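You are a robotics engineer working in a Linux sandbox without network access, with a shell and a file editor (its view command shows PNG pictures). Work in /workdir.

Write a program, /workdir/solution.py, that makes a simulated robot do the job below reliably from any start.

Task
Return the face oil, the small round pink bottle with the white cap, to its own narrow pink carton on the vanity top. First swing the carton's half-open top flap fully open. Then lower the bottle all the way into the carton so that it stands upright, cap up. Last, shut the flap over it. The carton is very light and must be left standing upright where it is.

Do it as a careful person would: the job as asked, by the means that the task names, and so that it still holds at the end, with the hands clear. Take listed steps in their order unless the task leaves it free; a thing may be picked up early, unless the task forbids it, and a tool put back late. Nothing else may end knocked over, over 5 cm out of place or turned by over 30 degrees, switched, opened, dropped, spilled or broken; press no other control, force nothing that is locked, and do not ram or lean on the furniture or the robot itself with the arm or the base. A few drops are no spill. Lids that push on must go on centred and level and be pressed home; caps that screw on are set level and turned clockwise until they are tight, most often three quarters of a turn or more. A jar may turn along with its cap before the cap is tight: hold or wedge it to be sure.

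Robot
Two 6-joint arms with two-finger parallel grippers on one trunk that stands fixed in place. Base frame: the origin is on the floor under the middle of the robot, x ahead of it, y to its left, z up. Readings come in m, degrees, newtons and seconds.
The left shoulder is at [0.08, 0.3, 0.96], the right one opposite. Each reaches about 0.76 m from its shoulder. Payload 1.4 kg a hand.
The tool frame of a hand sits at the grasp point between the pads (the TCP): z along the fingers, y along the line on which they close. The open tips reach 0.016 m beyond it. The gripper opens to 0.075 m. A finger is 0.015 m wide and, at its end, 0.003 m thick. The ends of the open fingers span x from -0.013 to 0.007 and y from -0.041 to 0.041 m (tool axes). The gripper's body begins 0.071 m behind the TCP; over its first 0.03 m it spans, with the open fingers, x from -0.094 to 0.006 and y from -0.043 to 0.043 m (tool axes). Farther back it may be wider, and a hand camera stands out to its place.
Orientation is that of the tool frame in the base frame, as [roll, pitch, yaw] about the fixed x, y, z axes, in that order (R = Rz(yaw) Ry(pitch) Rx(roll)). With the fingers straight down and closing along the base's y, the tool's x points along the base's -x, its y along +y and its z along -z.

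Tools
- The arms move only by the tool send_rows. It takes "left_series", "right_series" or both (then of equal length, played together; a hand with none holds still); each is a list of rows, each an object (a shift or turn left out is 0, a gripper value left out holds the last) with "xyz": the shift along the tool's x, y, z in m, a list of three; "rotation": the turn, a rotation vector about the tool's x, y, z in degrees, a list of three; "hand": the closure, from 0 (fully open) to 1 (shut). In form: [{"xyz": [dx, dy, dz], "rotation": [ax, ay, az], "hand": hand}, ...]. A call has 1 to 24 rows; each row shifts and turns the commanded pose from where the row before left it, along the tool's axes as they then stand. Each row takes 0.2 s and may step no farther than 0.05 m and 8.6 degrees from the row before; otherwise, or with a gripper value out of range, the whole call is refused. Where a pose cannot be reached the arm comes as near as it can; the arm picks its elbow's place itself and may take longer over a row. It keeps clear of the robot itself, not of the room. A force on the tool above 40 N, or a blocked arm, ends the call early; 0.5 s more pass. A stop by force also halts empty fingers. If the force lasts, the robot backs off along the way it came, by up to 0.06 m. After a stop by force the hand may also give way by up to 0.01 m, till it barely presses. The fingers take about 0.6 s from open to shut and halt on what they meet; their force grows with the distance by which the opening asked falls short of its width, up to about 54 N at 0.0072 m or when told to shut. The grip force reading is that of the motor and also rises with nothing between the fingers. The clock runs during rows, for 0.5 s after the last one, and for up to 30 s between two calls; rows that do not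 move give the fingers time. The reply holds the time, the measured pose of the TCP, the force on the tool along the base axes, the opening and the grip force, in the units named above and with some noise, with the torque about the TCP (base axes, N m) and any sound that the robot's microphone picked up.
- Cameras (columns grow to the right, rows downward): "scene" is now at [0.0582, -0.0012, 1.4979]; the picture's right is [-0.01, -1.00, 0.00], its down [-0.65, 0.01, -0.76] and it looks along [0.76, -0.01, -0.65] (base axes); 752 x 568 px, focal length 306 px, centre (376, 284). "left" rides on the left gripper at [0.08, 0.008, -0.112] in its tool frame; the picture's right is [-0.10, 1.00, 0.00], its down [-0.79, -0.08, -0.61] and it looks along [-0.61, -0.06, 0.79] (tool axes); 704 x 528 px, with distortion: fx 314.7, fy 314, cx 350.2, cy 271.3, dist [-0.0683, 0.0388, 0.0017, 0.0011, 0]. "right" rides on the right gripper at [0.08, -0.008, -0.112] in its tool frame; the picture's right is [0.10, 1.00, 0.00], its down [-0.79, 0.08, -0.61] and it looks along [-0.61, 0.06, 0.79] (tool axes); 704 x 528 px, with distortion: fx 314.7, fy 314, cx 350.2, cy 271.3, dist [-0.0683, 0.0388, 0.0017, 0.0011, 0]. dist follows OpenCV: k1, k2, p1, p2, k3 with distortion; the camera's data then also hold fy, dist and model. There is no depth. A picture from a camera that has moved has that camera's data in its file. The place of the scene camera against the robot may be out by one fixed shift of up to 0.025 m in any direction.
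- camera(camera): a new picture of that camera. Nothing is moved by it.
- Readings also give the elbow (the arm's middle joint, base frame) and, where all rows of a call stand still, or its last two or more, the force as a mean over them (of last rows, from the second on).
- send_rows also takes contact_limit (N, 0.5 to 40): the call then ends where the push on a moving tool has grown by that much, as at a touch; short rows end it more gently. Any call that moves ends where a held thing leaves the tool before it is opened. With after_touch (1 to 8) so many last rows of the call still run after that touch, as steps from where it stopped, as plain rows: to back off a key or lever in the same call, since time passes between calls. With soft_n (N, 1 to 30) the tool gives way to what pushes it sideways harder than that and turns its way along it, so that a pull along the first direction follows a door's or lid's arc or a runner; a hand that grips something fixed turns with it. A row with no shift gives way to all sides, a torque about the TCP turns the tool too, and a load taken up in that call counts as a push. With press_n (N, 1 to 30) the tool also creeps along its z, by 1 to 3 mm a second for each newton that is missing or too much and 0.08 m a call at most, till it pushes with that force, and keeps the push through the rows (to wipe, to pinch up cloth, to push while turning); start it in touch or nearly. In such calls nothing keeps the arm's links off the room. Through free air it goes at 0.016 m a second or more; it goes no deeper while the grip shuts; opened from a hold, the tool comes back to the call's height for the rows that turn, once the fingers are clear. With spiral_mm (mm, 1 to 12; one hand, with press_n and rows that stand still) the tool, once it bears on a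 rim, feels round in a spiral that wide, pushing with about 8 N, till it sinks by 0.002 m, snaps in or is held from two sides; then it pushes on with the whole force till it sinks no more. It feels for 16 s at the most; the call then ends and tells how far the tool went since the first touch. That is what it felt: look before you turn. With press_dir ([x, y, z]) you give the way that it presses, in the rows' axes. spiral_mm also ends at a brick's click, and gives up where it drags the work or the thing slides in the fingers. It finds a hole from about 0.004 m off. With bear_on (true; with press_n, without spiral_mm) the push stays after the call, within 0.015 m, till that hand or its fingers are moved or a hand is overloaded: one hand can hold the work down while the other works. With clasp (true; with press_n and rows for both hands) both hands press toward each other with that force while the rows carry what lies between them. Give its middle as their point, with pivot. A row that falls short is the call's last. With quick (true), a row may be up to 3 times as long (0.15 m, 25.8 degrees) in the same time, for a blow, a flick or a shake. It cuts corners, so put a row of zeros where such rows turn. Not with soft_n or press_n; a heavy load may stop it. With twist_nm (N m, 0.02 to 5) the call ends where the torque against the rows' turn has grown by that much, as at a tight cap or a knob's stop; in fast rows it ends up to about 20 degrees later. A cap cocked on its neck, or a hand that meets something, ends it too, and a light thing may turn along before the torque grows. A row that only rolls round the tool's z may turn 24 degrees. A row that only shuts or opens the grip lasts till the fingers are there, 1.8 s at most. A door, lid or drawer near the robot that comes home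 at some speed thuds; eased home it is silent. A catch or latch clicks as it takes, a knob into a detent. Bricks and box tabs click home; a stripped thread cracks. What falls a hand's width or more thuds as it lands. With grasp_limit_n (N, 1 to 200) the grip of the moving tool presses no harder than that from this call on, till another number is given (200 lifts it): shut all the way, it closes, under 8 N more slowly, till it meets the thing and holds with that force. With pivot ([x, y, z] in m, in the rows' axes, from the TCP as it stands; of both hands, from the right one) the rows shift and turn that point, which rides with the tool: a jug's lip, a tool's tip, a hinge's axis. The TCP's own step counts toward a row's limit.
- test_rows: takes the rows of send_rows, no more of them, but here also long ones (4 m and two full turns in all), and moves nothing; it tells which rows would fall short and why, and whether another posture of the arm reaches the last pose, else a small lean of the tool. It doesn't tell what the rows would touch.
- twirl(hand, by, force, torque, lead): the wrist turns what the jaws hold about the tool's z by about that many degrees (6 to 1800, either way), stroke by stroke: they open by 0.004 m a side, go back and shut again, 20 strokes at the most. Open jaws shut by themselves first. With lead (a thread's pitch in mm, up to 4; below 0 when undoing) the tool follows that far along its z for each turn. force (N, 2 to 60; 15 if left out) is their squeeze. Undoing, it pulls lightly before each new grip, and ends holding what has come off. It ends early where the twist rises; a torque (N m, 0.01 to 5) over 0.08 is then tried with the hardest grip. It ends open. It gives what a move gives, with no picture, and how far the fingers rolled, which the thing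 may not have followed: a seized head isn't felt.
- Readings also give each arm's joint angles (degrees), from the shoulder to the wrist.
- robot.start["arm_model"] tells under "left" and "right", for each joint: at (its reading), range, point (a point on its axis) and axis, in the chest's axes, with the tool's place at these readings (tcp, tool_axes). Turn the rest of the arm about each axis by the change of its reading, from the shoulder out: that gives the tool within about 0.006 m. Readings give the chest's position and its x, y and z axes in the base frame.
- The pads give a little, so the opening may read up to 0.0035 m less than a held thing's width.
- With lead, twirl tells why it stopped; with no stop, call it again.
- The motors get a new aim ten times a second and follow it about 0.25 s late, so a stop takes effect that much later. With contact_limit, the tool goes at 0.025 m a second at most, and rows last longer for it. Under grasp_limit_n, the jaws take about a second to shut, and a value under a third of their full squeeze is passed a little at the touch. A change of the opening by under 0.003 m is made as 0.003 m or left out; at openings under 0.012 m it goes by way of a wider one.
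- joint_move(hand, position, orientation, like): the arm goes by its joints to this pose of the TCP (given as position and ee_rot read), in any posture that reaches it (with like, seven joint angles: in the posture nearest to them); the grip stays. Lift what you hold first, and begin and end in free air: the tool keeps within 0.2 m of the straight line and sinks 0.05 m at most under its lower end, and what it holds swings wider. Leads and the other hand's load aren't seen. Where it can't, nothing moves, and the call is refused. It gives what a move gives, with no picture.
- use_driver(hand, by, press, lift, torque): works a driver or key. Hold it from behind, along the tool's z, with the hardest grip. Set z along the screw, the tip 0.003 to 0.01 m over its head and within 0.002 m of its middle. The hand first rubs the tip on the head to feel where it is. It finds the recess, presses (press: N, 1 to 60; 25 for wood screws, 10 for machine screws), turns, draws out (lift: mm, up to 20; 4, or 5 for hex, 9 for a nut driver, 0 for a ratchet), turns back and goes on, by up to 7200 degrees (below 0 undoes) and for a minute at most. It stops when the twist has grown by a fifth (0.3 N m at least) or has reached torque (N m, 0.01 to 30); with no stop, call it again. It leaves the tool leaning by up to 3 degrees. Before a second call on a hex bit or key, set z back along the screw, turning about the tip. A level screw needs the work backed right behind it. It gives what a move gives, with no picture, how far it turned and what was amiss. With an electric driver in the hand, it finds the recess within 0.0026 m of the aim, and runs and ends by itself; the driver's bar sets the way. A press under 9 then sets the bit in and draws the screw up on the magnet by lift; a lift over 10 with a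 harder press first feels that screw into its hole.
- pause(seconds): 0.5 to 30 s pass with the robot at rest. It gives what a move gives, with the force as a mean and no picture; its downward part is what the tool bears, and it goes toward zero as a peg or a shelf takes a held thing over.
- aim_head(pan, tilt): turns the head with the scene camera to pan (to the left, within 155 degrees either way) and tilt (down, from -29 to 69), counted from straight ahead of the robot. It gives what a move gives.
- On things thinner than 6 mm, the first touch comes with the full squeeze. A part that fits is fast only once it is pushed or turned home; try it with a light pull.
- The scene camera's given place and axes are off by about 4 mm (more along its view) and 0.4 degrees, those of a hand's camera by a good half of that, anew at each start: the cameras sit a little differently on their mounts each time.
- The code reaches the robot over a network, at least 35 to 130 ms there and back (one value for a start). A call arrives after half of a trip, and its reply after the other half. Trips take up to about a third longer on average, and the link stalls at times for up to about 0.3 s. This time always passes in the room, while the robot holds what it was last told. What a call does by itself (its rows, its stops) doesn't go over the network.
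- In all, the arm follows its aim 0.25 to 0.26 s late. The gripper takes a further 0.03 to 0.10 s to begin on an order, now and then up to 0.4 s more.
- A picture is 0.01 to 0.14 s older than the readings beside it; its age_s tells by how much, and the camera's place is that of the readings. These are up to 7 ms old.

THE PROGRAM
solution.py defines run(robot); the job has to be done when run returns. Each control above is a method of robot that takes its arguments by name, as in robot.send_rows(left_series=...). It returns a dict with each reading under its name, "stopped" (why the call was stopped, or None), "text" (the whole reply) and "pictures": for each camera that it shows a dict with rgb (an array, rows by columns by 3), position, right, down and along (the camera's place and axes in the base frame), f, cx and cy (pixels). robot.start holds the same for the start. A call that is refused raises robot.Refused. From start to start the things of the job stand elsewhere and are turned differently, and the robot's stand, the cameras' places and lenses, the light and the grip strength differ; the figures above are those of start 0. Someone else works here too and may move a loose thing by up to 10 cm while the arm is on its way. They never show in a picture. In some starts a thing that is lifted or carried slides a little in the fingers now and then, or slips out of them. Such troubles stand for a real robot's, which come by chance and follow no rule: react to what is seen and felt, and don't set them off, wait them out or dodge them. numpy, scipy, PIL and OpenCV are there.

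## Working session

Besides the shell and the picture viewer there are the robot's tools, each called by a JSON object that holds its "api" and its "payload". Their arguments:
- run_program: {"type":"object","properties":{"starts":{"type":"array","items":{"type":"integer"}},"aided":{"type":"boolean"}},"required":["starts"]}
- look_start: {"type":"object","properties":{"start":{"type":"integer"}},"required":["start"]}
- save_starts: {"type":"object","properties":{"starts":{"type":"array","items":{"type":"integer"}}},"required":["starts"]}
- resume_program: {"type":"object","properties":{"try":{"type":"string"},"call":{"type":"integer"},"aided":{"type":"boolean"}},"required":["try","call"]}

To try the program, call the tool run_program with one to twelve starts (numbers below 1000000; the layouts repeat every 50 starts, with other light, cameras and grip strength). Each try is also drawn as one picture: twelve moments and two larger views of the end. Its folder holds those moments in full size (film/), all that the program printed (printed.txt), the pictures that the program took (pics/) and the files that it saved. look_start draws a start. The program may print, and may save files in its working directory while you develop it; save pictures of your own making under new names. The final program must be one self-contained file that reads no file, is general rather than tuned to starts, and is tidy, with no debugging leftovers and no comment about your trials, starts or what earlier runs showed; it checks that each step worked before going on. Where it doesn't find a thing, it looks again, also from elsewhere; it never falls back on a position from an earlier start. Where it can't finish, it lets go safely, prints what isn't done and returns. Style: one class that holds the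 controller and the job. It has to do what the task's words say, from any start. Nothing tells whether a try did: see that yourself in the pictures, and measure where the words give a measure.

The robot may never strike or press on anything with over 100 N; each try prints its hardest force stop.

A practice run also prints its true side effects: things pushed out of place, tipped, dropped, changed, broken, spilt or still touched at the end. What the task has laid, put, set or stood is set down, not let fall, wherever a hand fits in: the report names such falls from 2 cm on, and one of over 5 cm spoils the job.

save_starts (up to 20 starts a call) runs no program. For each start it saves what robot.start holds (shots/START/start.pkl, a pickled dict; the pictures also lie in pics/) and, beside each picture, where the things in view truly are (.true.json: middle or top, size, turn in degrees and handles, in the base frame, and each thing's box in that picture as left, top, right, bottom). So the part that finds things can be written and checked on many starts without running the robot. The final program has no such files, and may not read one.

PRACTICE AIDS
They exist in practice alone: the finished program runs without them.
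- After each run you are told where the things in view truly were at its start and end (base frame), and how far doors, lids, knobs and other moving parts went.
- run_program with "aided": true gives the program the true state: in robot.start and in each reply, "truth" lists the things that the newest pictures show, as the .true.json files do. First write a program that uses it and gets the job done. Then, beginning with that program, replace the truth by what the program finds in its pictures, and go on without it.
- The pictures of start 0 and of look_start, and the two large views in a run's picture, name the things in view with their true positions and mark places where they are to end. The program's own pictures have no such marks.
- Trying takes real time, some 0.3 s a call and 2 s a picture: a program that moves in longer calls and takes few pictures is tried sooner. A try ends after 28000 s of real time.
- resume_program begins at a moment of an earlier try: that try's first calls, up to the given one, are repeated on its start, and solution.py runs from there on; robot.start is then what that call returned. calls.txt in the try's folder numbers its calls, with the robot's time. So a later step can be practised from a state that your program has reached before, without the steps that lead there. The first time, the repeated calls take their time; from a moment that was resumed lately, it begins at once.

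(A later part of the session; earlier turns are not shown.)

```bash
cd /workdir; cat dev/p2_vis.py
```

```text
# ---------------------------------------------------------------- pictures

BACK, PINK, DARK, CAP, LINING = range(5)
PINKNESS = np.array([0, 1, 0, 0, 0.7])
LIGHTNESS = np.array([0, 0, -1, 0, 0])
RING = np.array([[1, -1, 0], [1, 1, 0], [-1, 1, 0], [-1, -1, 0]]) * [HALF_LONG, HALF_WIDE, 0]
# Flat panels (part, corner, two sides, outer and inner look) and the bottle's drums.
PANELS = [("carton", RING[i], RING[(i + 1) % 4] - RING[i], RIM * UP, PINK, DARK) for i in range(4)] + [
    ("flap", *np.array([[0, -HALF_WIDE, 0], [0, 2 * HALF_WIDE, 0], [-FLAP_LONG, 0, 0]]), PINK, LINING),
    ("flap", *np.array([[-TAB_AT, -TAB_HALF, 0], [0, 2 * TAB_HALF, 0], [0, 0, -TAB_LONG]]), PINK, LINING)]
DRUMS = [(BODY_R, 0, SHOULDER, PINK), (CAP_R, SHOULDER, CAP_FOOT, PINK), (CAP_R, CAP_FOOT, BOTTLE_H, CAP)]
BOUNDS = {"carton": np.vstack([RING, RING + RIM * UP]),
          "flap": np.array([[x, y, z] for x in (-FLAP_LONG, 0) for y in (-HALF_WIDE, HALF_WIDE)
                            for z in (-TAB_LONG, 0)]),
          "bottle": np.array([[x, y, z] for x in (-BODY_R, BODY_R) for y in (-BODY_R, BODY_R)
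                              for z in (0, BOTTLE_H)])}


def prepare(data):
    """A picture with its lens, its pose as read, and maps of pinkness and brightness."""
    rgb = data["rgb"].astype(np.float32) + 2
    logs = np.log(cv2.GaussianBlur(rgb, (0, 0), 0.7))
    grey, tint = logs.mean(2), logs[..., ::2] - logs[..., 1:2]
    few = logs[::4, ::4].reshape(-1, 3)
    bright = few.mean(1) > np.median(few.mean(1))
    white = np.median(few[bright].mean(1))
    tints = (few[:, ::2] - few[:, 1:2])[bright & (few.max(1) <= max(np.log(252), white))]
    cast_of_light = np.median(tints, 0)
    for _ in range(3):
        near = np.linalg.norm(tints - cast_of_light, axis=1) < 0.04
        if near.any():
            cast_of_light = tints[near].mean(0)
    along, across = (tint - cast_of_light) @ [0.89, 0.45], (tint - cast_of_light) @ [-0.45, 0.89]
    pink = np.clip((along - 0.02) / 0.12, 0, 1) * np.exp(-(across / (0.025 + 0.25 * np.abs(along))) ** 4)
    pink *= np.clip((0.8 - along) / 0.2, 0, 1) * np.clip((grey - white + 1.5) / 0.4, 0, 1)
    U, _, Vt = np.linalg.svd(np.column_stack([data["right"], data["down"], data["along"]]))
    return SimpleNamespace(
        rgb=rgb, maps=np.dstack([pink, grey - white]).astype(np.float32),
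        hidden=np.zeros(grey.shape, np.float32), size=np.array(grey.shape[::-1]),
        pose=frame(U @ Vt, data["position"]), f=np.array([data["f"], data.get("fy", data["f"])]),
        centre=np.array([data["cx"], data["cy"]]) - 0.5, dist=np.array(data.get("dist", np.zeros(5))))


def project(pic, points):
    z = np.maximum(points[..., 2], 1e-3)
    x, y = np.clip(points[..., 0] / z, -2, 2), np.clip(points[..., 1] / z, -2, 2)
    k1, k2, p1, p2, k3 = pic.dist
    r = x * x + y * y
    return np.stack([x * k + 2 * p1 * x * y + p2 * (r + 2 * x * x),
                     y * k + 2 * p2 * x * y + p1 * (r + 2 * y * y)], -1) * pic.f + pic.centre


def rays(pic, pixels):
    d = np.concatenate([(pixels - pic.centre) / pic.f, np.ones(pixels.shape[:-1] + (1,))], -1)
    for _ in range(3):
        d[..., :2] += (pixels - project(pic, d)) / pic.f
    return d


def sample(image, pixels):
    at = pixels.reshape(len(pixels), -1, 2).astype(np.float32)
    values = cv2.remap(image, at[..., 0], at[..., 1], cv2.INTER_LINEAR, borderMode=cv2.BORDER_REPLICATE)
    return values.reshape(pixels.shape[:-1] + image.shape[2:])


def hide(pic, points, margin):
    """Marks the hull of these points (camera frame) as covered in the picture."""
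    points = points[points[:, 2] > 0.02]
    if len(points) > 2:
        hull = cv2.convexHull(project(pic, points).astype(np.int32))
        cv2.fillConvexPoly(pic.hidden, hull, 1)
        cv2.polylines(pic.hidden, [hull], True, 1, 2 * margin)


def trace(parts, directions):
    """Depth, number and look of the first model surface along each ray."""
    depth = np.full(len(directions), 9.0)
    face, look = np.full(len(directions), -1), np.full(len(directions), BACK)

    def hit(met, t, number, kind):
        met = met & (t > 0.01) & (t < depth)
        depth[met], face[met], look[met] = t[met], number, np.broadcast_to(kind, met.shape)[met]

    for number, (part, corner, one, two, outer, inner) in enumerate(PANELS):
        if part in parts:
            eye, d = inverse(parts[part])[:3, 3] - corner, directions @ parts[part][:3, :3]
            normal = np.cross(one, two)
            t = -(eye @ normal) / (d @ normal + 1e-15)
            at = (eye + t[:, None] * d) @ np.column_stack([one / (one @ one), two / (two @ two)])
            hit(((at >= 0) & (at <= 1)).all(1), t, number, np.where(d @ normal < 0, outer, inner))
    if "bottle" in parts:
        eye, d = inverse(parts["bottle"])[:3, 3], directions @ parts["bottle"][:3, :3]
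        a, b = (d[:, :2] ** 2).sum(1) + 1e-12, d[:, :2] @ eye[:2]
        for radius, foot, head, kind in DRUMS:
            square = b * b - a * (eye[:2] @ eye[:2] - radius ** 2)
            root = np.sqrt(np.maximum(square, 0))
            ends = (np.array([[foot], [head]]) - eye[2]) / (d[:, 2] + 1e-12)
            enter, leave = np.maximum((-b - root) / a, ends.min(0)), np.minimum((root - b) / a, ends.max(0))
            hit((square > 0) & (enter < leave), enter, len(PANELS) + kind, kind)
    return depth, face, look


def placed(parts, points, names):
    result = np.zeros_like(points)
    for name, T in parts.items():
        result[names == name] = carry(T, points[names == name])
    return result


def model_lines(parts):
    """The straight pieces (part, from, to) of the model's edges and outlines."""
    lines = []
    for part, corner, one, two, _, _ in PANELS:
        if part in parts:
            lines += [(part, corner, corner + two), (part, corner + two, corner + two + one),
                      (part, corner, corner + one) if part == "carton" else (part, corner + one, corner + one + two)]
    if "bottle" in parts:
        eye = inverse(parts["bottle"])[:3, 3]
        facing, far = np.arctan2(eye[1], eye[0]), np.hypot(*eye[:2]) + 1e-9
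        for radius, foot, head in ((BODY_R, 0.004, SHOULDER - 0.005), (CAP_R, CAP_FOOT + 0.001, BOTTLE_H - 0.002)):
            for side in (-1, 1):
                edge = radius * heading(facing + side * np.arccos(min(radius / far, 1)))
                lines.append(("bottle", edge + foot * UP, edge + head * UP))
        for radius, z in ((BODY_R - 0.001, 0.0009), (CAP_R, CAP_FOOT), (CAP_R - 0.0005, BOTTLE_H)):
            for angle in facing + np.array([-48, -24, 0, 24, 48, 132, 156, 180, 204, 228]) * DEG:
                middle, half = radius * heading(angle) + z * UP, 0.21 * radius * heading(angle + np.pi / 2)
                lines.append(("bottle", middle - half, middle + half))
    return lines


def edge_samples(pic, parts, lines, spacing):
    """Points along the lines, each with its pixel and the line's normal there."""
    points, ways, names = [np.zeros((0, 3))], [np.zeros((0, 3))], []
    for part, a, b in lines:
        ends = project(pic, carry(parts[part], [a, b]))
        count = int(min(np.linalg.norm(ends[1] - ends[0]), 600) / spacing + 0.6)
        points.append(a + np.outer((np.arange(count) + 0.5) / max(count, 1), b - a))
        ways.append(np.tile(unit(b - a), (count, 1)))
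        names += [part] * count
    points, names = np.vstack(points), np.array(names, str)
    seen = placed(parts, points, names)
    pixels = project(pic, seen)
    along = project(pic, placed(parts, points + 1e-4 * np.vstack(ways), names)) - pixels
    along /= np.linalg.norm(along, axis=1, keepdims=True) + 1e-12
    return SimpleNamespace(points=points, names=names, seen=seen, pixels=pixels, normals=along[:, ::-1] * [1, -1])


def thing_edges(pic, parts, names, spacing=4):
    """Edge samples of the named parts that the picture should show, with the looks on both sides."""
    edges = edge_samples(pic, parts, [line for line in model_lines(parts) if line[0] in names], spacing)
    beside = edges.pixels[:, None] + np.array([-2.2, -0.9, 0.9, 2.2])[:, None] * edges.normals[:, None]
    _, face, look = (a.reshape(-1, 4) for a in trace(parts, rays(pic, beside.reshape(-1, 2))))
    depth = edges.seen[:, 2]
    keep = (face[:, 0] == face[:, 1]) & (face[:, 2] == face[:, 3]) & (face[:, 1] != face[:, 2]) & (depth > 0.03)
    keep &= trace(parts, edges.seen / np.maximum(depth, 1e-3)[:, None])[0] > depth - 0.004
    keep &= ((edges.pixels > 5) & (edges.pixels < pic.size - 6)).all(1)
    if keep.any():
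        keep &= sample(pic.hidden, edges.pixels[:, None])[:, 0] == 0
    edges.looks = look[:, 1:3]
    return SimpleNamespace(**{name: values[keep] for name, values in vars(edges).items()})


def finger_edges(pic, parts):
    """Edge samples of the camera's own open fingers."""
    lines = []
    for side in (-1, 1):
        inner = [np.array([back, side * OPEN / 2, z]) for z, back, _, _ in FINGER[:4]]
        outer = [np.array([belly, side * (OPEN / 2 + thick), z]) for z, _, belly, thick in FINGER[:5]]
        inner[0] = 0.6 * inner[0] + 0.4 * inner[1]
        for chain in (inner[::-side], outer[::side]):
            lines += [("tool", a, b) for a, b in zip(chain, chain[1:])]
    edges = edge_samples(pic, parts, lines, 3)
    edges.looks = np.tile([DARK, BACK], (len(edges.points), 1))
    return edges


def match_edges(pic, edges, reach):
    """For each sample, how far along its normal the fitting picture edge lies, and how clear it is."""
    pad = 6
    steps = np.arange(-2 * reach - pad, 2 * reach + pad + 1) / 2
    aside = np.array([-1.2, 0, 1.2])[:, None] * (edges.normals[:, ::-1] * [-1, 1])[:, None, None]
    grid = edges.pixels[:, None, None] + steps[:, None, None] * edges.normals[:, None, None] + aside
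    middle = np.arange(pad, len(steps) - pad)
    offsets, rows = steps[middle], np.arange(len(grid))

    def jump(image, width):
        total = np.cumsum(sample(image, grid).mean(2), 1)
        return (total[:, middle + width] - total[:, middle] - total[:, middle - 1] + total[:, middle - width - 1]) / width

    change, colour = jump(pic.maps, 5), jump(pic.rgb, 2)
    pinker, lighter = np.diff(PINKNESS[edges.looks]), np.diff(LIGHTNESS[edges.looks])
    plain = ((np.abs(pinker) < 0.5) & (lighter == 0))[:, 0]
    score = np.where(lighter != 0, lighter * change[..., 1], 1.5 * np.sign(pinker) * change[..., 0])
    score[plain] = np.linalg.norm(colour[plain], axis=2) / 40 * (reach <= 3)
    best = np.argmax(score * np.exp(-0.35 * (offsets / reach) ** 2), 1)
    clear = np.clip(score[rows, best], 0, 1)
    slope = np.maximum(np.einsum("nkc,nc->nk", colour, jump(pic.rgb, 5)[rows, best]), 0)
    slope *= np.exp(-0.5 * ((offsets - offsets[best, None]) / 1.6) ** 2)
    peak = np.maximum(slope - 0.5 * slope.max(1, keepdims=True), 0) + 1e-9
    return peak @ offsets / peak.sum(1), np.where(clear > 0.15, clear, 0) * np.where(plain, 0.6, 1)


def pixel_shifts(pic, place, x, free, points, names):
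    """Derivatives of the points' pixels by the free entries of the state."""
    base = project(pic, placed(place(x), points, names))
    slopes = np.zeros(base.shape + (len(x),))
    for i in free:
        moved = x.copy()
        moved[i] += 1e-6
        slopes[..., i] = (project(pic, placed(place(moved), points, names)) - base) / 1e-6
    return slopes


def fit_edges(pic, place, outline, free, prior, spread, x, reaches):
    """Iterated Kalman update of the state from the edges; place(x) gives the parts in the camera frame."""
    known = np.linalg.inv(spread)
    fit = SimpleNamespace(x=prior, spread=spread, support={}, count={}, surprise=0.0)
    for reach in reaches:
        edges = outline(place(x))
        if len(edges.points) < 6:
            return fit
        offsets, clear = match_edges(pic, edges, reach)
        J = np.einsum("nci,nc->ni", pixel_shifts(pic, place, x, free, edges.points, edges.names), edges.normals)
        step = np.zeros(len(x))
        for scale in np.geomspace(0.7 * reach, max(0.5, reach / 5), 5):
            weight = clear / (1 + ((J @ step - offsets) / scale) ** 2) ** 1.5 / max(1, reach / 3) ** 2
            sure = J.T @ (J * weight[:, None]) + known
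            step = np.linalg.solve(sure, J.T @ (weight * offsets) + known @ (prior - x))
        x = x + step
    good = (clear > 0) * np.exp(-0.5 * ((offsets - J @ step) / 0.8) ** 2)
    for name in set(edges.names):
        fit.support[name], fit.count[name] = good[edges.names == name].mean(), np.sum(edges.names == name)
    fit.x, fit.spread, fit.surprise = x, np.linalg.inv(sure), np.sqrt((x - prior) @ known @ (x - prior))
    return fit


def slide(pic, parts, reach):
    """Slides the model's picture over the real one; gives the best shift in pixels and its score."""
    corners = project(pic, np.vstack([carry(T, BOUNDS[name]) for name, T in parts.items()]))
    low, high = np.maximum(corners.min(0), -60), np.minimum(corners.max(0), pic.size + 60)
    if (high - low < 4).any():
        return np.zeros(2), 0.0
    step = max(1, int(max(high - low) / 55))
    band, reach = max(2, int(0.06 * max(high - low) / step)), int(reach / step) + 1
    low, high = (low // step).astype(int) - band - 1, (high // step).astype(int) + band + 2
    grid = np.stack(np.meshgrid(np.arange(low[0], high[0]), np.arange(low[1], high[1])), -1) * step + (step - 1) / 2
    look = trace(parts, rays(pic, grid.reshape(-1, 2)))[2].reshape(grid.shape[:2])
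    near = cv2.dilate((look != BACK).astype(np.uint8), np.ones((2 * band + 1,) * 2, np.uint8)) > 0
    model = np.dstack([np.select([look == PINK, look == LINING, near], [1.0, 0.2, -1.0], 0),
                       np.select([look == DARK, look == PINK, look == CAP], [1.0, -0.3, -1.0], 0)])
    corner, size = (low - reach) * step, high - low + 2 * reach
    cut = np.float32([[1, 0, -corner[0]], [0, 1, -corner[1]]])
    maps, free = (cv2.warpAffine(image, cut, tuple(int(n) for n in size * step), flags=cv2.INTER_NEAREST)
                  for image in (pic.maps, 1 - pic.hidden))
    real = np.dstack([np.minimum(1.5 * maps[..., 0], 1) - 0.4, 1.3 * np.clip(-2 * maps[..., 1] - 1.4, 0, 1) - 0.3])
    real = cv2.resize(real * free[..., None], tuple(int(n) for n in size), interpolation=cv2.INTER_AREA)
    scores = cv2.matchTemplate(real, model.astype(np.float32), cv2.TM_CCORR) / max(np.sum(look != BACK), 1)
    best = np.unravel_index(np.argmax(scores), scores.shape)
    return (np.array(best[::-1]) - reach) * step, scores[best]


def pink_spots(pic):
    """Middles (pixels) of the pink patches, the plainest first."""
    blurred = cv2.GaussianBlur(pic.maps[..., 0] * (1 - pic.hidden), (0, 0), 4)
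    rows, columns = np.nonzero((blurred == cv2.dilate(blurred, np.ones((15, 15), np.uint8))) & (blurred > 0.25))
    return np.column_stack([columns, rows])[np.argsort(-blurred[rows, columns])].astype(float)
```

```bash
cd /workdir; cat dev/p4_core.py; cat dev/e4.py
```

```text
# ---------------------------------------------------------------- the controller and the job

# Entries of the estimated state. Of an arm: fixed joint offsets, the joints' play at the moment and
# the camera's seat; the head camera's seat; small changes to the poses of the things; the flap's angle.
OFFSET = {"left": np.arange(0, 6), "right": np.arange(18, 24)}
PLAY = {hand: entries + 6 for hand, entries in OFFSET.items()}
SEAT = {"left": np.arange(12, 18), "right": np.arange(30, 36), "scene": np.arange(36, 42)}
POSE = {"carton": np.arange(42, 48), "bottle": np.arange(48, 54)}
FLAP = 54
PLAY_SPREAD = np.array([0.10, 0.12, 0.15, 0.15, 0.15, 0.20]) * DEG
BACKLASH = 0.2 * DEG
PARTS = {"carton": ("carton", "flap"), "bottle": ("bottle",)}


def upright(shift, yaw):
    """Spread of a pose that stands on the top."""
    return [shift, shift, 2e-4, 1e-3, 1e-3, yaw]


class FaceOilJob:
    """Keeps one estimate of both arms, the cameras and the things, and does the job by it."""

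    def __init__(self, robot):
        self.robot = robot
        self.reading = robot.start
        self.x, self.spread = np.zeros(FLAP + 1), np.eye(FLAP + 1)
        self.base = {}
        self.holder = None
        self.arms = {}
        for hand, side in SIDE.items():
            read = self.read_pose(hand)
            seat = inverse(read) @ prepare(robot.start["pictures"][hand]).pose
            seat[:3, 3] = LENS * [1, side, 1]
            self.arms[hand] = SimpleNamespace(
                seat=seat, seat_checks=0, aim=read, angles=joint_angles(hand, read), slack=0.0,
                lag=np.array([[-0.2, -0.5, -0.55, -0.35, -0.35, -0.25], [0.2, 0.6, 0.25, 0.4, 0.35, 0.25]]) * DEG)
            self.forget(OFFSET[hand], np.array([0.7, 1.3, 1.3, 2.2, 2.0, 2.6]) * DEG)
            self.forget(PLAY[hand], PLAY_SPREAD)
            self.forget(SEAT[hand], [0.002] * 3 + [0.004] * 3)
        self.forget(SEAT["scene"], [0.012] * 3 + [0.007] * 3)
        self.x[FLAP] = 45 * DEG
        self.forget([FLAP], [5 * DEG])

    # ------------------------------------------------------------ the estimate

    def forget(self, entries, sizes):
        self.spread[entries, :] = 0
        self.spread[:, entries] = 0
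        self.spread[entries, entries] = np.square(sizes)

    def loosen(self, entries, sizes):
        self.spread[entries, entries] += np.square(sizes)

    def put(self, name, pose, sizes):
        self.base[name] = pose
        self.x[POSE[name]] = 0
        self.forget(POSE[name], sizes)

    def read_pose(self, hand):
        R = Rotation.from_euler("xyz", self.reading[hand + "_ee_rot"], degrees=True).as_matrix()
        return frame(R, self.reading[hand + "_position"])

    def joint_error(self, hand, x):
        return x[OFFSET[hand]] + x[PLAY[hand]] + [self.arms[hand].slack, 0, 0, 0, 0, 0]

    def hand_pose(self, hand, x=None):
        return tool_pose(hand, self.arms[hand].angles + self.joint_error(hand, self.x if x is None else x))

    def pose(self, name, x=None):
        x = self.x if x is None else x
        if name == "flap":
            return self.pose("carton", x) @ flap_frame(x[FLAP])
        T = self.base[name] @ twist(x[POSE[name]])
        return self.hand_pose(self.holder, x) @ T if name == "bottle" and self.holder else T

    def lens_pose(self, pic, x):
        if pic.camera == "scene":
            return pic.pose @ twist(x[SEAT["scene"]])
        return self.hand_pose(pic.camera, x) @ self.arms[pic.camera].seat @ twist(x[SEAT[pic.camera]])

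    def parts_in(self, pic, x):
        view = inverse(self.lens_pose(pic, x))
        return {part: view @ self.pose(part, x) for name in self.base for part in PARTS[name]}

    def free_entries(self, pic):
        hands = {pic.camera, self.holder} & set(SIDE)
        return np.concatenate([SEAT[pic.camera], [FLAP]] + [POSE[name] for name in self.base]
                              + [entries[hand] for hand in hands for entries in (OFFSET, PLAY)])

    # ------------------------------------------------------------ looking

    def picture(self, camera):
        pic = prepare(self.robot.camera(camera=camera)["pictures"][camera])
        pic.camera = camera
        if camera in SIDE and self.arms[camera].seat_checks < 2 and self.reading[camera + "_opening"] > OPEN - 0.0008:
            self.check_seat(pic)
        view = inverse(self.lens_pose(pic, self.x))
        for hand in SIDE:
            T, margin = view @ self.hand_pose(hand), 3 if hand == camera else 6
            for side in (-1, 1):
                corners = carry(T, finger_corners(self.reading[hand + "_opening"], side))
                for i in range(0, len(corners) - 4, 4):
                    hide(pic, corners[i:i + 8], margin)
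            hide(pic, carry(T, [[x, y, z] for x in (-0.094, 0.007) for y in (-0.055, 0.055) for z in (-0.06, -0.11)]), margin)
        return pic

    def check_seat(self, pic):
        """Finds how the hand's camera sits from where it shows the open fingers."""
        arm, entries = self.arms[pic.camera], SEAT[pic.camera]
        fit = fit_edges(pic, lambda x: {"tool": inverse(arm.seat @ twist(x[entries]))},
                        lambda parts: finger_edges(pic, parts), entries, self.x, self.spread, self.x, (7, 5, 3, 2))
        if fit.support.get("tool", 0) > 0.5:
            self.x, self.spread = fit.x, fit.spread
            arm.seat_checks += 1

    def fit(self, pic, names, lead, spread, start=None):
        """Fits the named parts to the picture, after sliding the part `lead` to where it is seen."""
        x = self.x.copy() if start is None else start.copy()
        place, free = (lambda state: self.parts_in(pic, state)), self.free_entries(pic)
        parts = place(x)
        middle = BOUNDS[lead].mean(0)[None]
        J = pixel_shifts(pic, place, x, free, middle, np.array([lead]))[0]
        doubt = J @ spread @ J.T
        reach = min(3 * np.sqrt(np.linalg.eigvalsh(doubt)[1]), 160)
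        if reach > 6:
            shift, _ = slide(pic, {part: parts[part] for part in PARTS[lead]}, reach)
            x += spread @ J.T @ np.linalg.solve(doubt + np.eye(2), shift)
        reaches = (4, 3, 2, 2) if pic.camera == "scene" else (9, 6, 4, 3, 2, 2)
        return fit_edges(pic, place, lambda parts: thing_edges(pic, parts, names, 2.5 if pic.camera == "scene" else 4),
                         free, self.x, spread, x, reaches)

    def search(self, pic, name):
        """Looks all over the picture for a standing thing of unknown place."""
        lens, found = self.lens_pose(pic, self.x), []
        for pixel in pink_spots(pic)[:14]:
            way = lens[:3, :3] @ rays(pic, pixel)
            spot = lens[:3, 3] + way * (TOP + (0.05 if name == "carton" else 0.035) - lens[2, 3]) / way[2]
            if not (way[2] < 0 and 0.25 < spot[0] < 0.82 and abs(spot[1]) < 0.5):
                continue
            for yaw in np.arange(0, 360, 15 if name == "carton" else 360) * DEG:
                T = inverse(lens) @ frame(turn(yaw * UP), [*spot[:2], TOP])
                parts = {name: T, "flap": T @ flap_frame(self.x[FLAP])}
                score = slide(pic, {part: parts[part] for part in PARTS[name]}, 0.035 * pic.f[0] / T[2, 3])[1]
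                found.append((score, lens @ T))
        best = None
        for score, T in sorted(found, key=lambda entry: -entry[0])[:6]:
            self.put(name, T, upright(0.02, 0.2 if name == "carton" else 1e-3))
            fit = self.fit(pic, PARTS[name], name, self.spread)
            fit.base, fit.merit = T, score + sum(fit.support.get(part, 0) * share for part, share in zip(PARTS[name], (1, 0.3)))
            if fit.support.get(name, 0) > 0.6 and (best is None or fit.merit > best.merit):
                best = fit
        if best is None:
            self.base.pop(name, None)
            return None
        self.base[name], self.x, self.spread = best.base, best.x, best.spread
        return best

    # ------------------------------------------------------------ moving

    def take(self, reply):
        self.reading = reply
        for hand, arm in self.arms.items():
            angles = joint_angles(hand, self.read_pose(hand))
            moved = np.abs(angles - arm.angles)
            arm.slack = np.clip(arm.slack - (angles[0] - arm.angles[0]), -BACKLASH, BACKLASH)
            arm.angles = angles
            kept = np.exp(-moved / (6 * DEG) - moved.max() / (20 * DEG))
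            entries = PLAY[hand]
            self.x[entries] *= kept
            self.spread[entries, :] *= kept[:, None]
            self.spread[:, entries] *= kept
            self.loosen(entries, PLAY_SPREAD * np.sqrt(1 - kept ** 2))

    def follow(self, hand, poses, grip=None, **options):
        """One row for each pose. Every joint is aimed past its goal by what its friction holds back."""
        arm = self.arms[hand]
        at, aim, pose = arm.angles.copy(), joint_angles(hand, arm.aim), arm.aim
        rows, way, run = [], np.zeros(6, int), np.zeros(6)
        goals = [joint_angles(hand, T) - self.x[OFFSET[hand]] - self.x[PLAY[hand]] for T in poses]
        link = at[0] + arm.slack
        for i, goal in enumerate(goals):
            if abs(goal[0] - link) > 0.04 * DEG:
                link, goal[0] = goal[0], goal[0] + BACKLASH * np.sign(goal[0] - link)
            else:
                goal[0] = at[0]
            moves = np.abs(goal - at) > 0.04 * DEG
            new = np.where(moves, goal > at, way)
            lag = arm.lag[new, np.arange(6)]
            stages = [np.where(moves, at + lag, aim)] * (i == 0) + [np.where(moves, goal + lag, aim)]
            run = np.where(new == way, run, 0) + moves * np.abs(goal - at)
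            at, way, aim = np.where(moves, goal, at), new, stages[-1]
            for stage in stages:
                target = tool_pose(hand, stage)
                whole = inverse(pose) @ target
                count = int(max(np.linalg.norm(whole[:3, 3]) / 0.048, np.linalg.norm(turn_vector(whole[:3, :3])) / (8.3 * DEG))) + 1
                for k in range(count):
                    step = inverse(between(pose, target, k / count)) @ between(pose, target, (k + 1) / count)
                    rows.append({"xyz": step[:3, 3].tolist(), "rotation": (turn_vector(step[:3, :3]) / DEG).tolist()})
                pose = target
        if grip is not None:
            rows[0]["hand"] = grip
        for first in range(0, len(rows), 24):
            self.take(self.robot.send_rows(**{hand + "_series": rows[first:first + 24]}, **options))
            if self.reading["stopped"]:
                arm.aim = self.read_pose(hand)
                return False
        arm.aim = pose
        learn = np.nonzero((run > 0.12 * DEG) & (np.abs(aim - arm.angles) < 2 * DEG))[0]
        arm.lag[way[learn], learn] += 0.5 * ((aim - arm.angles)[learn] - arm.lag[way[learn], learn])
        return True

    def go(self, hand, goal, pace=0.025, grip=None):
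        """Straight to the goal, easing in at its end."""
        start = self.hand_pose(hand)
        step = inverse(start) @ goal
        length = max(np.linalg.norm(step[:3, 3]), 0.25 * np.linalg.norm(turn_vector(step[:3, :3])), 1e-6)
        left, stride = [0.0], min(pace, 0.001)
        while left[-1] + stride < length:
            left.append(left[-1] + stride)
            stride = min(pace, 2.5 * stride)
        return self.follow(hand, [between(start, goal, 1 - rest / length) for rest in left[::-1]], grip)

    def miss(self, hand, goal, point=(0, 0, 0)):
        return carry(self.hand_pose(hand), point) - carry(goal, point)

    def squeeze(self, hand, opening, **options):
        self.take(self.robot.send_rows(**{hand + "_series": [{"hand": float(np.clip(1 - opening / OPEN, 0, 1))}]}, **options))

import pickle
np.set_printoptions(linewidth=200,suppress=True)
class Dev(FaceOilJob):
    log=[]
    def truth(s):
        r=s.robot.camera(camera='scene'); d={t['name']:t for t in r['truth']}
        return d.get('face oil box flap',{}).get('now'),d.get('oil box',{}).get('top'),d.get('oil box',{}).get('yaw'),d.get('face oil box',{}).get('tilt')
    def look(s,h,names=('carton','flap','bottle'),lead='carton'):
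        pic=s.picture(h); f=s.fit(pic,names,lead,s.spread); s.x,s.spread=f.x,f.spread
        C=s.pose('carton'); print('look',h,{str(k):round(float(v),2) for k,v in f.support.items()},'surprise %.1f'%f.surprise,C[:3,3].round(4),'%.1f %.1f'%(np.arctan2(C[1,0],C[0,0])/DEG,s.x[FLAP]/DEG))
    def ready(s):
        for h,sg in SIDE.items(): s.go(h,frame(pointing(-10*sg*DEG,30*DEG),[0.28,0.27*sg,1.08]))
        s.take(s.robot.aim_head(pan=0,tilt=50)); pic=s.picture('scene')
        for n in('carton','bottle'): f=s.search(pic,n); print(n,f.support,s.pose(n)[:3,3].round(4))
def run(robot):
    s=Dev(robot); s.ready(); h='left'
    C=s.pose('carton'); az=np.arctan2(C[1,3]-.3,C[0,3]-.06); th=55*DEG
    for back,up,t,da in((.12,.18,35,0),(.09,.17,45,15),(.06,.15,55,0)):
        s.go(h,frame(pointing(az+da*DEG,t*DEG),s.pose('carton')[:3,3]-heading(az+da*DEG)*back+UP*up)); s.look(h)
    rng=np.random.default_rng(0); G0=shifted(s.hand_pose(h),UP*.02)
    for k in range(10):
        G=shifted(G0,rng.uniform(-.015,.015,3)); o=[]
        for j in range(3): s.go(h,G,0.004); o.append((s.miss(h,G)*1e3).round(1))
        print(*o)
    print(s.arms[h].lag/DEG); s.look(h)
    s.squeeze(h,0); C=s.pose('carton'); R=pointing(az,th); tip=np.array([0.0,0,0.0162])
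    def at(r,a): return frame(R,carry(C,[HALF_LONG-r*np.cos(a*DEG),0,RIM+r*np.sin(a*DEG)])-R@tip)
    s.go(h,at(.06,20),.01); s.look(h); C=s.pose('carton'); s.go(h,at(.048,12),.004); s.go(h,at(.048,12),.004); print(s.truth())
    for path in ([(.044,14),(.040,18),(.038,24),(.037,30)],)+tuple([(.036,a) for a in range(a0+4,a0+21,4)] for a0 in range(30,150,20)):
        s.follow(h,[at(*p) for p in path]); print(path[-1],(s.miss(h,at(*path[-1]))*1e3).round(1),s.truth()); s.picture(h)
    s.go(h,shifted(s.hand_pose(h),UP*.04),.005); print(s.truth()); s.go(h,shifted(s.hand_pose(h),-heading(az)*.1),grip=0); s.picture(h); robot.pause(seconds=5); print(s.truth())
```

```bash
cd /workdir; cat tab.py; python3 tab.py; cat dev/viz.py; cat shots/0/pics/*scene*.true.json | head -c 3000
```

```text
import json,pickle,glob,numpy as np
for i in range(50):
    t=json.load(open(f'shots/{i}/pics/000_scene.true.json'))['things']
    d={x['name']:x for x in t}
    s=pickle.load(open(f'shots/{i}/start.pkl','rb'))
    f=d.get('face oil box flap',{});b=d.get('face oil bottle',{});c=d.get('oil box',{});p=d.get('paper towel roll',{})
    hd=None
    if c: hd=(c['yaw']+90+180)%360-180
    print(i,'box',c.get('top'),'hinge',hd,'bot',b.get('centre'),'dist',round(np.linalg.norm(np.array(c['top'][:2])-b['centre'][:2]),3) if c and b else None,'towel',p.get('centre'),np.round(s['left_position'],2),np.round(s['right_position'],2),s['left_ee_rot'],s['pictures']['scene']['rgb'].shape,s['pictures']['left']['rgb'].shape,s['pictures']['left']['f'])
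0 box [0.517, -0.036, 0.882] hinge 5.0 bot [0.581, 0.128, 0.922] dist 0.176 towel [0.635, -0.25, 1.021] [0.31 0.3  0.88] [ 0.31 -0.3   0.88] [179.5, 0.2, 179.8] (568, 752, 3) (528, 704, 3) 314.7
1 box [0.542, -0.066, 0.882] hinge -180.0 bot [0.518, 0.158, 0.922] dist 0.225 towel [0.635, -0.2, 1.021] [0.31 0.3  0.89] [ 0.31 -0.3   0.88] [179.8, 0.6, 179.7] (568, 752, 3) (528, 704, 3) 314.7
2 box [0.532, 0.041, 0.882] hinge 34.0 bot [0.585, 0.109, 0.922] dist 0.086 towel [0.635, -0.2, 1.021] [0.31 0.3  0.88] [ 0.31 -0.3   0.88] [-179.6, 0.6, 179.5] (568, 752, 3) (528, 704, 3) 314.7
3 box [0.51, -0.015, 0.882] hinge -137.0 bot [0.542, 0.114, 0.922] dist 0.133 towel [0.585, -0.2, 1.021] [0.31 0.3  0.88] [ 0.3  -0.25  0.88] [179.6, 0.0, 179.9] (568, 752, 3) (528, 704, 3) 314.7
4 box [0.515, -0.043, 0.882] hinge -174.0 bot [0.629, 0.109, 0.922] dist 0.19 towel [0.635, -0.25, 1.021] [0.3  0.3  0.89] [ 0.31 -0.3   0.88] [179.4, -0.8, 179.5] (568, 752, 3) (528, 704, 3) 314.7
5 box [0.583, -0.014, 0.882] hinge -68.0 bot [0.506, -0.014, 0.922] dist 0.077 towel [0.685, -0.25, 1.021] [0.4  0.3  0.89] [ 0.4  -0.3   0.88] [179.6, 0.2, -180.0] (568, 752, 3) (528, 704, 3) 314.7
6 box [0.566, -0.075, 0.882] hinge 49.0 bot [0.599, 0.024, 0.922] dist 0.104 towel [0.635, -0.25, 1.021] [0.3  0.3  0.89] [ 0.31 -0.3   0.88] [179.7, -0.7, 179.9] (568, 752, 3) (528, 704, 3) 314.7
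7 box [0.475, -0.024, 0.882] hinge -85.0 bot [0.627, 0.117, 0.922] dist 0.207 towel [0.635, -0.25, 1.021] [0.31 0.3  0.88] [ 0.31 -0.3   0.88] [179.5, 0.3, 179.4] (568, 752, 3) (528, 704, 3) 314.7
8 box [0.604, -0.01, 0.882] hinge -124.0 bot [0.623, 0.075, 0.922] dist 0.087 towel [0.635, -0.2, 1.021] [0.31 0.3  0.89] [ 0.31 -0.3   0.88] [179.8, 0.2, 179.8] (568, 752, 3) (528, 704, 3) 314.7
9 box [0.631, 0.154, 0.882] hinge 85.0 bot [0.529, 0.088, 0.922] dist 0.121 towel None [0.31 0.3  0.88] [ 0.31 -0.3   0.88] [179.6, 0.7, 179.9] (568, 752, 3) (528, 704, 3) 314.7
10 box [0.619, 0.109, 0.882] hinge -119.0 bot [0.459, 0.094, 0.922] dist 0.161 towel None [0.31 0.3  0.88] [ 0.31 -0.3   0.88] [-179.6, 0.1, 179.4] (568, 752, 3) (528, 704, 3) 314.7
11 box [0.609, 0.057, 0.882] hinge 35.0 bot [0.448, 0.213, 0.922] dist 0.224 towel [0.635, -0.15, 1.021] [0.31 0.3  0.88] [ 0.31 -0.3   0.88] [-179.8, 0.2, -180.0] (568, 752, 3) (528, 704, 3) 314.7
12 box [0.493, -0.045, 0.882] hinge 175.0 bot [0.528, 0.223, 0.922] dist 0.27 towel [0.585, -0.15, 1.021] [0.31 0.3  0.88] [ 0.3  -0.25  0.87] [179.7, 0.1, 180.0] (568, 752, 3) (528, 704, 3) 314.7
13 box [0.581, 0.015, 0.882] hinge 139.0 bot [0.575, -0.063, 0.922] dist 0.078 towel [0.585, -0.35, 1.021] [0.31 0.3  0.89] [ 0.3  -0.3   0.88] [179.5, 1.0, 179.4] (568, 752, 3) (528, 704, 3) 314.7
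14 box [0.525, 0.092, 0.882] hinge 14.0 bot [0.444, -0.014, 0.922] dist 0.133 towel [0.585, -0.25, 1.021] [0.31 0.3  0.89] [ 0.31 -0.3   0.88] [179.6, 0.3, 179.5] (568, 752, 3) (528, 704, 3) 314.7
15 box [0.637, -0.034, 0.882] hinge 23.0 bot [0.533, 0.041, 0.922] dist 0.128 towel [0.635, -0.2, 1.021] [0.31 0.3  0.88] [ 0.31 -0.3   0.88] [179.6, 0.1, 179.9] (568, 752, 3) (528, 704, 3) 314.7
16 box [0.589, 0.135, 0.882] hinge 24.0 bot [0.522, 0.03, 0.922] dist 0.125 towel [0.635, -0.2, 1.021] [0.31 0.3  0.88] [ 0.31 -0.3   0.88] [-179.6, 0.3, 179.7] (568, 752, 3) (528, 704, 3) 314.7
17 box [0.485, -0.123, 0.882] hinge -165.0 bot [0.43, 0.044, 0.922] dist 0.176 towel [0.585, -0.25, 1.021] [0.31 0.3  0.89] [ 0.31 -0.3   0.88] [-179.5, 0.6, 179.1] (568, 752, 3) (528, 704, 3) 314.7
18 box [0.603, 0.185, 0.882] hinge 20.0 bot [0.435, 0.172, 0.922] dist 0.169 towel None [0.3  0.3  0.89] [ 0.31 -0.3   0.88] [-179.6, -0.2, 179.6] (568, 752, 3) (528, 704, 3) 314.7
19 box [0.535, 0.055, 0.882] hinge 140.0 bot [0.464, 0.136, 0.922] dist 0.108 towel [0.635, -0.2, 1.021] [0.31 0.3  0.88] [ 0.31 -0.3   0.89] [-179.6, 0.2, 179.8] (568, 752, 3) (528, 704, 3) 314.7
20 box [0.643, -0.031, 0.882] hinge 83.0 bot [0.462, -0.001, 0.922] dist 0.183 towel [0.635, -0.3, 1.021] [0.31 0.3  0.88] [ 0.31 -0.3   0.88] [-179.8, 0.1, 179.5] (568, 752, 3) (528, 704, 3) 314.7
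21 box [0.584, -0.005, 0.882] hinge -56.0 bot [0.561, 0.167, 0.922] dist 0.174 towel [0.635, -0.2, 1.021] [0.31 0.3  0.88] [ 0.31 -0.3   0.88] [179.8, 0.1, -179.9] (568, 752, 3) (528, 704, 3) 314.7
22 box [0.557, -0.046, 0.882] hinge 152.0 bot [0.502, 0.151, 0.922] dist 0.205 towel [0.685, -0.2, 1.021] [0.39 0.3  0.89] [ 0.3  -0.3   0.88] [-179.5, -0.8, 179.5] (568, 752, 3) (528, 704, 3) 314.7
23 box [0.511, 0.06, 0.882] hinge -127.0 bot [0.416, 0.099, 0.922] dist 0.103 towel [0.585, -0.15, 1.021] [0.31 0.3  0.88] [ 0.3  -0.24  0.87] [179.6, 0.1, 179.5] (568, 752, 3) (528, 704, 3) 314.7
24 box [0.604, 0.105, 0.882] hinge -65.0 bot [0.621, 0.164, 0.922] dist 0.061 towel [0.635, -0.2, 1.021] [0.31 0.3  0.89] [ 0.31 -0.3   0.88] [-179.7, 0.4, 179.4] (568, 752, 3) (528, 704, 3) 314.7
25 box [0.532, -0.095, 0.882] hinge 172.0 bot [0.499, 0.054, 0.922] dist 0.153 towel [0.585, -0.2, 1.021] [0.31 0.3  0.88] [ 0.3  -0.24  0.88] [179.3, 0.3, 179.5] (568, 752, 3) (528, 704, 3) 314.7
26 box [0.526, 0.079, 0.882] hinge -112.0 bot [0.547, 0.226, 0.922] dist 0.148 towel [0.585, -0.15, 1.021] [0.31 0.3  0.88] [ 0.3  -0.24  0.87] [-179.6, 0.3, -179.9] (568, 752, 3) (528, 704, 3) 314.7
27 box [0.616, -0.111, 0.882] hinge 134.0 bot [0.496, -0.047, 0.922] dist 0.136 towel [0.635, -0.25, 1.021] [0.31 0.3  0.88] [ 0.31 -0.3   0.88] [-179.7, 0.0, 179.9] (568, 752, 3) (528, 704, 3) 314.7
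28 box [0.597, -0.006, 0.882] hinge 156.0 bot [0.454, 0.051, 0.922] dist 0.154 towel [0.585, -0.2, 1.021] [0.31 0.3  0.89] [ 0.3  -0.25  0.88] [179.5, 0.2, 179.4] (568, 752, 3) (528, 704, 3) 314.7
29 box [0.624, -0.015, 0.882] hinge -83.0 bot [0.53, 0.157, 0.922] dist 0.196 towel [0.735, -0.2, 1.021] [0.4  0.3  0.89] [ 0.4  -0.3   0.88] [-179.5, 0.2, 179.5] (568, 752, 3) (528, 704, 3) 314.7
30 box [0.506, -0.109, 0.882] hinge 144.0 bot [0.516, -0.014, 0.922] dist 0.096 towel [0.635, -0.25, 1.021] [0.31 0.3  0.88] [ 0.3  -0.3   0.88] [179.7, 0.0, 180.0] (568, 752, 3) (528, 704, 3) 314.7
31 box [0.529, -0.122, 0.882] hinge 40.0 bot [0.577, 0.008, 0.922] dist 0.139 towel [0.585, -0.25, 1.021] [0.5  0.3  0.88] [ 0.31 -0.3   0.88] [179.5, -0.2, 179.4] (568, 752, 3) (528, 704, 3) 314.7
32 box [0.487, -0.038, 0.882] hinge -175.0 bot [0.464, 0.106, 0.922] dist 0.146 towel [0.635, -0.25, 1.021] [0.31 0.3  0.89] [ 0.31 -0.3   0.88] [179.7, 0.0, 179.8] (568, 752, 3) (528, 704, 3) 314.7
33 box [0.619, 0.045, 0.882] hinge 144.0 bot [0.542, -0.038, 0.922] dist 0.113 towel [0.635, -0.3, 1.021] [0.3  0.3  0.89] [ 0.31 -0.3   0.89] [-179.7, -0.7, 179.6] (568, 752, 3) (528, 704, 3) 314.7
34 box [0.501, -0.044, 0.882] hinge -105.0 bot [0.599, 0.007, 0.922] dist 0.11 towel [0.585, -0.25, 1.021] [0.31 0.3  0.88] [ 0.3  -0.3   0.88] [179.4, 0.4, 179.3] (568, 752, 3) (528, 704, 3) 314.7
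35 box [0.544, -0.011, 0.882] hinge -90.0 bot [0.486, 0.039, 0.922] dist 0.077 towel [0.585, -0.25, 1.021] [0.31 0.3  0.89] [ 0.31 -0.3   0.89] [-179.7, 0.1, 180.0] (568, 752, 3) (528, 704, 3) 314.7
36 box [0.585, -0.081, 0.882] hinge -32.0 bot [0.594, 0.025, 0.922] dist 0.106 towel [0.635, -0.2, 1.021] [0.31 0.3  0.89] [ 0.31 -0.3   0.88] [-179.7, 0.2, 179.4] (568, 752, 3) (528, 704, 3) 314.7
37 box [0.597, 0.017, 0.882] hinge -54.0 bot [0.499, 0.057, 0.922] dist 0.106 towel None [0.31 0.3  0.88] [ 0.31 -0.3   0.88] [-180.0, 0.4, -179.9] (568, 752, 3) (528, 704, 3) 314.7
38 box [0.498, 0.051, 0.882] hinge -162.0 bot [0.467, 0.117, 0.922] dist 0.073 towel [0.635, -0.2, 1.021] [0.3  0.3  0.89] [ 0.31 -0.3   0.88] [179.7, -0.8, 179.5] (568, 752, 3) (528, 704, 3) 314.7
39 box [0.53, 0.077, 0.882] hinge -46.0 bot [0.466, 0.177, 0.922] dist 0.119 towel [0.635, -0.2, 1.021] [0.3  0.3  0.89] [ 0.31 -0.3   0.88] [-179.5, -0.7, -179.9] (568, 752, 3) (528, 704, 3) 314.7
40 box [0.592, -0.114, 0.882] hinge 119.0 bot [0.624, -0.038, 0.922] dist 0.082 towel [0.635, -0.25, 1.021] [0.31 0.3  0.89] [ 0.31 -0.3   0.88] [-179.6, 0.5, 179.6] (568, 752, 3) (528, 704, 3) 314.7
41 box [0.511, 0.024, 0.882] hinge -32.0 bot [0.598, 0.174, 0.922] dist 0.173 towel [0.635, -0.2, 1.021] [0.31 0.3  0.88] [ 0.31 -0.3   0.88] [179.6, 0.3, 179.6] (568, 752, 3) (528, 704, 3) 314.7
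42 box [0.5, -0.039, 0.882] hinge 35.0 bot [0.446, 0.135, 0.922] dist 0.182 towel [0.635, -0.2, 1.021] [0.31 0.3  0.89] [ 0.31 -0.3   0.89] [179.6, 0.4, 179.4] (568, 752, 3) (528, 704, 3) 314.7
43 box [0.614, -0.018, 0.882] hinge -57.0 bot [0.603, 0.167, 0.922] dist 0.185 towel [0.635, -0.15, 1.021] [0.31 0.3  0.89] [ 0.31 -0.3   0.88] [-179.7, 0.7, -179.9] (568, 752, 3) (528, 704, 3) 314.7
44 box [0.572, -0.077, 0.882] hinge -180.0 bot [0.559, 0.079, 0.922] dist 0.157 towel [0.635, -0.3, 1.021] [0.31 0.3  0.89] [ 0.31 -0.3   0.88] [179.7, 0.2, 179.9] (568, 752, 3) (528, 704, 3) 314.7
45 box [0.559, -0.009, 0.882] hinge 138.0 bot [0.462, 0.155, 0.922] dist 0.191 towel [0.635, -0.2, 1.021] [0.31 0.3  0.88] [ 0.31 -0.3   0.88] [179.6, 0.0, -180.0] (568, 752, 3) (528, 704, 3) 314.7
46 box [0.642, -0.097, 0.882] hinge 94.0 bot [0.426, 0.016, 0.922] dist 0.244 towel [0.635, -0.3, 1.021] [0.31 0.3  0.88] [ 0.3  -0.3   0.88] [179.5, 0.3, -179.9] (568, 752, 3) (528, 704, 3) 314.7
47 box [0.58, 0.094, 0.882] hinge 147.0 bot [0.5, 0.064, 0.922] dist 0.085 towel [0.585, -0.15, 1.021] [0.31 0.3  0.88] [ 0.3  -0.25  0.87] [-179.7, 0.2, 179.4] (568, 752, 3) (528, 704, 3) 314.7
48 box [0.588, 0.149, 0.882] hinge -53.0 bot [0.546, 0.059, 0.922] dist 0.099 towel [0.585, -0.15, 1.021] [0.31 0.3  0.88] [ 0.3  -0.24  0.88] [179.5, 0.3, 179.7] (568, 752, 3) (528, 704, 3) 314.7
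49 box [0.508, -0.032, 0.882] hinge -23.0 bot [0.584, 0.088, 0.922] dist 0.142 towel [0.635, -0.2, 1.021] [0.31 0.3  0.89] [ 0.31 -0.3   0.88] [179.6, -0.1, 179.5] (568, 752, 3) (528, 704, 3) 314.7
import pickle,cv2,numpy as np
from base import *
def proj(pic,P):
    v=np.atleast_2d(P)-pic['position']; C=np.stack([v@pic['right'],v@pic['down'],v@pic['along']],1)
    K=np.array([[pic['f'],0,pic['cx']],[0,pic.get('fy',pic['f']),pic['cy']],[0,0,1]])
    return cv2.projectPoints(C,np.zeros(3),np.zeros(3),K,np.array(pic.get('dist',np.zeros(5))))[0][:,0]
def grid(t,n):
    t=list(t)
    while len(t)%n: t.append(np.zeros_like(t[0]))
    return np.vstack([np.hstack(t[i:i+n]) for i in range(0,len(t),n)])
if __name__=='__main__':
  tiles=[]
  for st in (0,1,5,19):
    L=pickle.load(open(f'../runs/007_start{st}/log.pkl','rb')); T=L[0]['T']
    c=np.array(T['oil box']['top']);c[2]=.88;R=rotv([0,0,np.radians(T['oil box']['yaw']+90)])
    for e in L[2::3]:
        pic=e['pic'];im=pic['rgb'].copy()
        P=np.array([[x,y,z] for x in(-.022,.022) for y in(-.019,.019) for z in(0,.111)])@R.T+c
        uv=proj(pic,P)
        for u in uv: cv2.circle(im,(int(u[0]),int(u[1])),1,(0,255,0),-1)
        m=uv.mean(0); im=cv2.getRectSubPix(im,(240,290),(m[0],m[1]+20))[::-1,::-1]
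        tiles.append(im)
  cv2.imwrite('../m.png',grid(tiles,7)[...,::-1])
{"time_s": 0.0, "things": [{"name": "face oil box flap", "centre": [0.521, -0.036, 1.009], "handles": [[0.508, -0.037, 1.022]], "moves": "turns", "axis": [-0.08, 1.0, 0.0], "pivot": [0.539, -0.034, 0.991], "now": 45.0, "shut_open": [0.0, 160.0], "box": [375, 309, 394, 316]}, {"name": "face oil bottle", "centre": [0.581, 0.128, 0.922], "size": [0.03, 0.03, 0.085], "yaw": 168.0, "tilt": 0, "foot_top_z": [0.88, 0.965], "box": [311, 308, 326, 333]}, {"name": "oil box", "top": [0.517, -0.036, 0.882], "size": [0.036, 0.042], "yaw": -85.0}, {"name": "mirror cord", "centre": [0.441, -0.467, 0.887], "corners": [[0.578, -0.497, 0.888], [0.422, -0.412, 0.883], [0.395, -0.471, 0.893], [0.578, -0.497, 0.888]], "top_z": 0.896, "box": [554, 364, 598, 392]}, {"name": "mirror light knob", "centre": [0.509, -0.365, 0.918], "handles": [[0.508, -0.364, 0.919]], "moves": "turns", "axis": [0.39, -0.58, -0.71], "pivot": [0.513, -0.37, 0.911], "now": 0.0, "shut_open": [0.0, 90.0]}, {"name": "makeup mirror", "centre": [0.538, -0.408, 1.03], "size": [0.272, 0.124, 0.3], "yaw": -146.0, "tilt": 0, "foot_top_z": [0.88, 1.18], "box": [496, 210, 669, 356]}, {"name": "right vanity drawer", "centre": [0.572, -0.383, 0.752], "handles": [[0.37, -0.383, 0.776]], "moves": "slides", "axis": [-1.0, 0.0, 0.0], "now": 0.0, "shut_open": [0.0, 0.36], "box": [419, 401, 643, 428]}, {"name": "tissue box", "centre": [0.466, -0.58, 0.936], "size": [0.114, 0.128, 0.112], "yaw": -90.0, "tilt": 0, "foot_top_z": [0.88, 0.992], "box": [593, 309, 689, 388]}, {"name": "face oil cap", "centre": [0.581, 0.128, 0.971], "size": [0.024, 0.024, 0.027], "yaw": 168.0, "tilt": 0, "foot_top_z": [0.958, 0.985], "box": [310, 297, 322, 311]}, {"name": "face oil box",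 "centre": [0.517, -0.036, 0.936], "size": [0.038, 0.044, 0.111], "yaw": -85.0, "tilt": 0, "foot_top_z": [0.88, 0.991], "box": [375, 311, 395, 356]}, {"name": "mirror plug", "centre": [0.592, -0.501, 0.888], "size": [0.024, 0.016, 0.028], "yaw": -108.0, "tilt": 90, "foot_top_z": [0.88, 0.896]}, {"name": "paper towel roll", "centre": [0.635, -0.25, 1.021], "size": [0.096, 0.094, 0.283], "yaw": 110.0, "tilt": 0, "foot_top_z": [0.88, 1.163], "box": [443, 210, 507, 325]}, {"name": "rose mist bottle", "centre": [0.664, -0.392, 0.933], "size": [0.036, 0.036, 0.106], "yaw": -125.0, "tilt": 0, "foot_top_z": [0.88, 0.986], "box": [502, 277, 524, 308]}, {"name": "cat toy pack", "centre": [0.556, -0.588, 0.964], "size": [0.094, 0.027, 0.168], "yaw": -98.0, "tilt": 0, "foot_top_z": [0.88, 1.048], "box": [583, 280, 651, 320]}, {"name": "rose mist cap", "centre": [0.664, -0.392, 0.992], "size": [0.024, 0.024, 0.038], "yaw": -125.0, "tilt": 0, "foot_top_z": [0.973, 1.011], "box": [513, 265, 525, 282]}, {"name": "makeup mirror head", "centre": [0.538, -0.408, 1.173], "handles": [[0.5, -0.351, 1.082]], "moves": "turns", "axis": [0.83, 0.56, 0.0], "pivot": [0.538, -0.408, 1.173], "now": 37.0, "shut_open": [-20.0, 200.0], "box": [516, 177, 667, 302]}]}
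```

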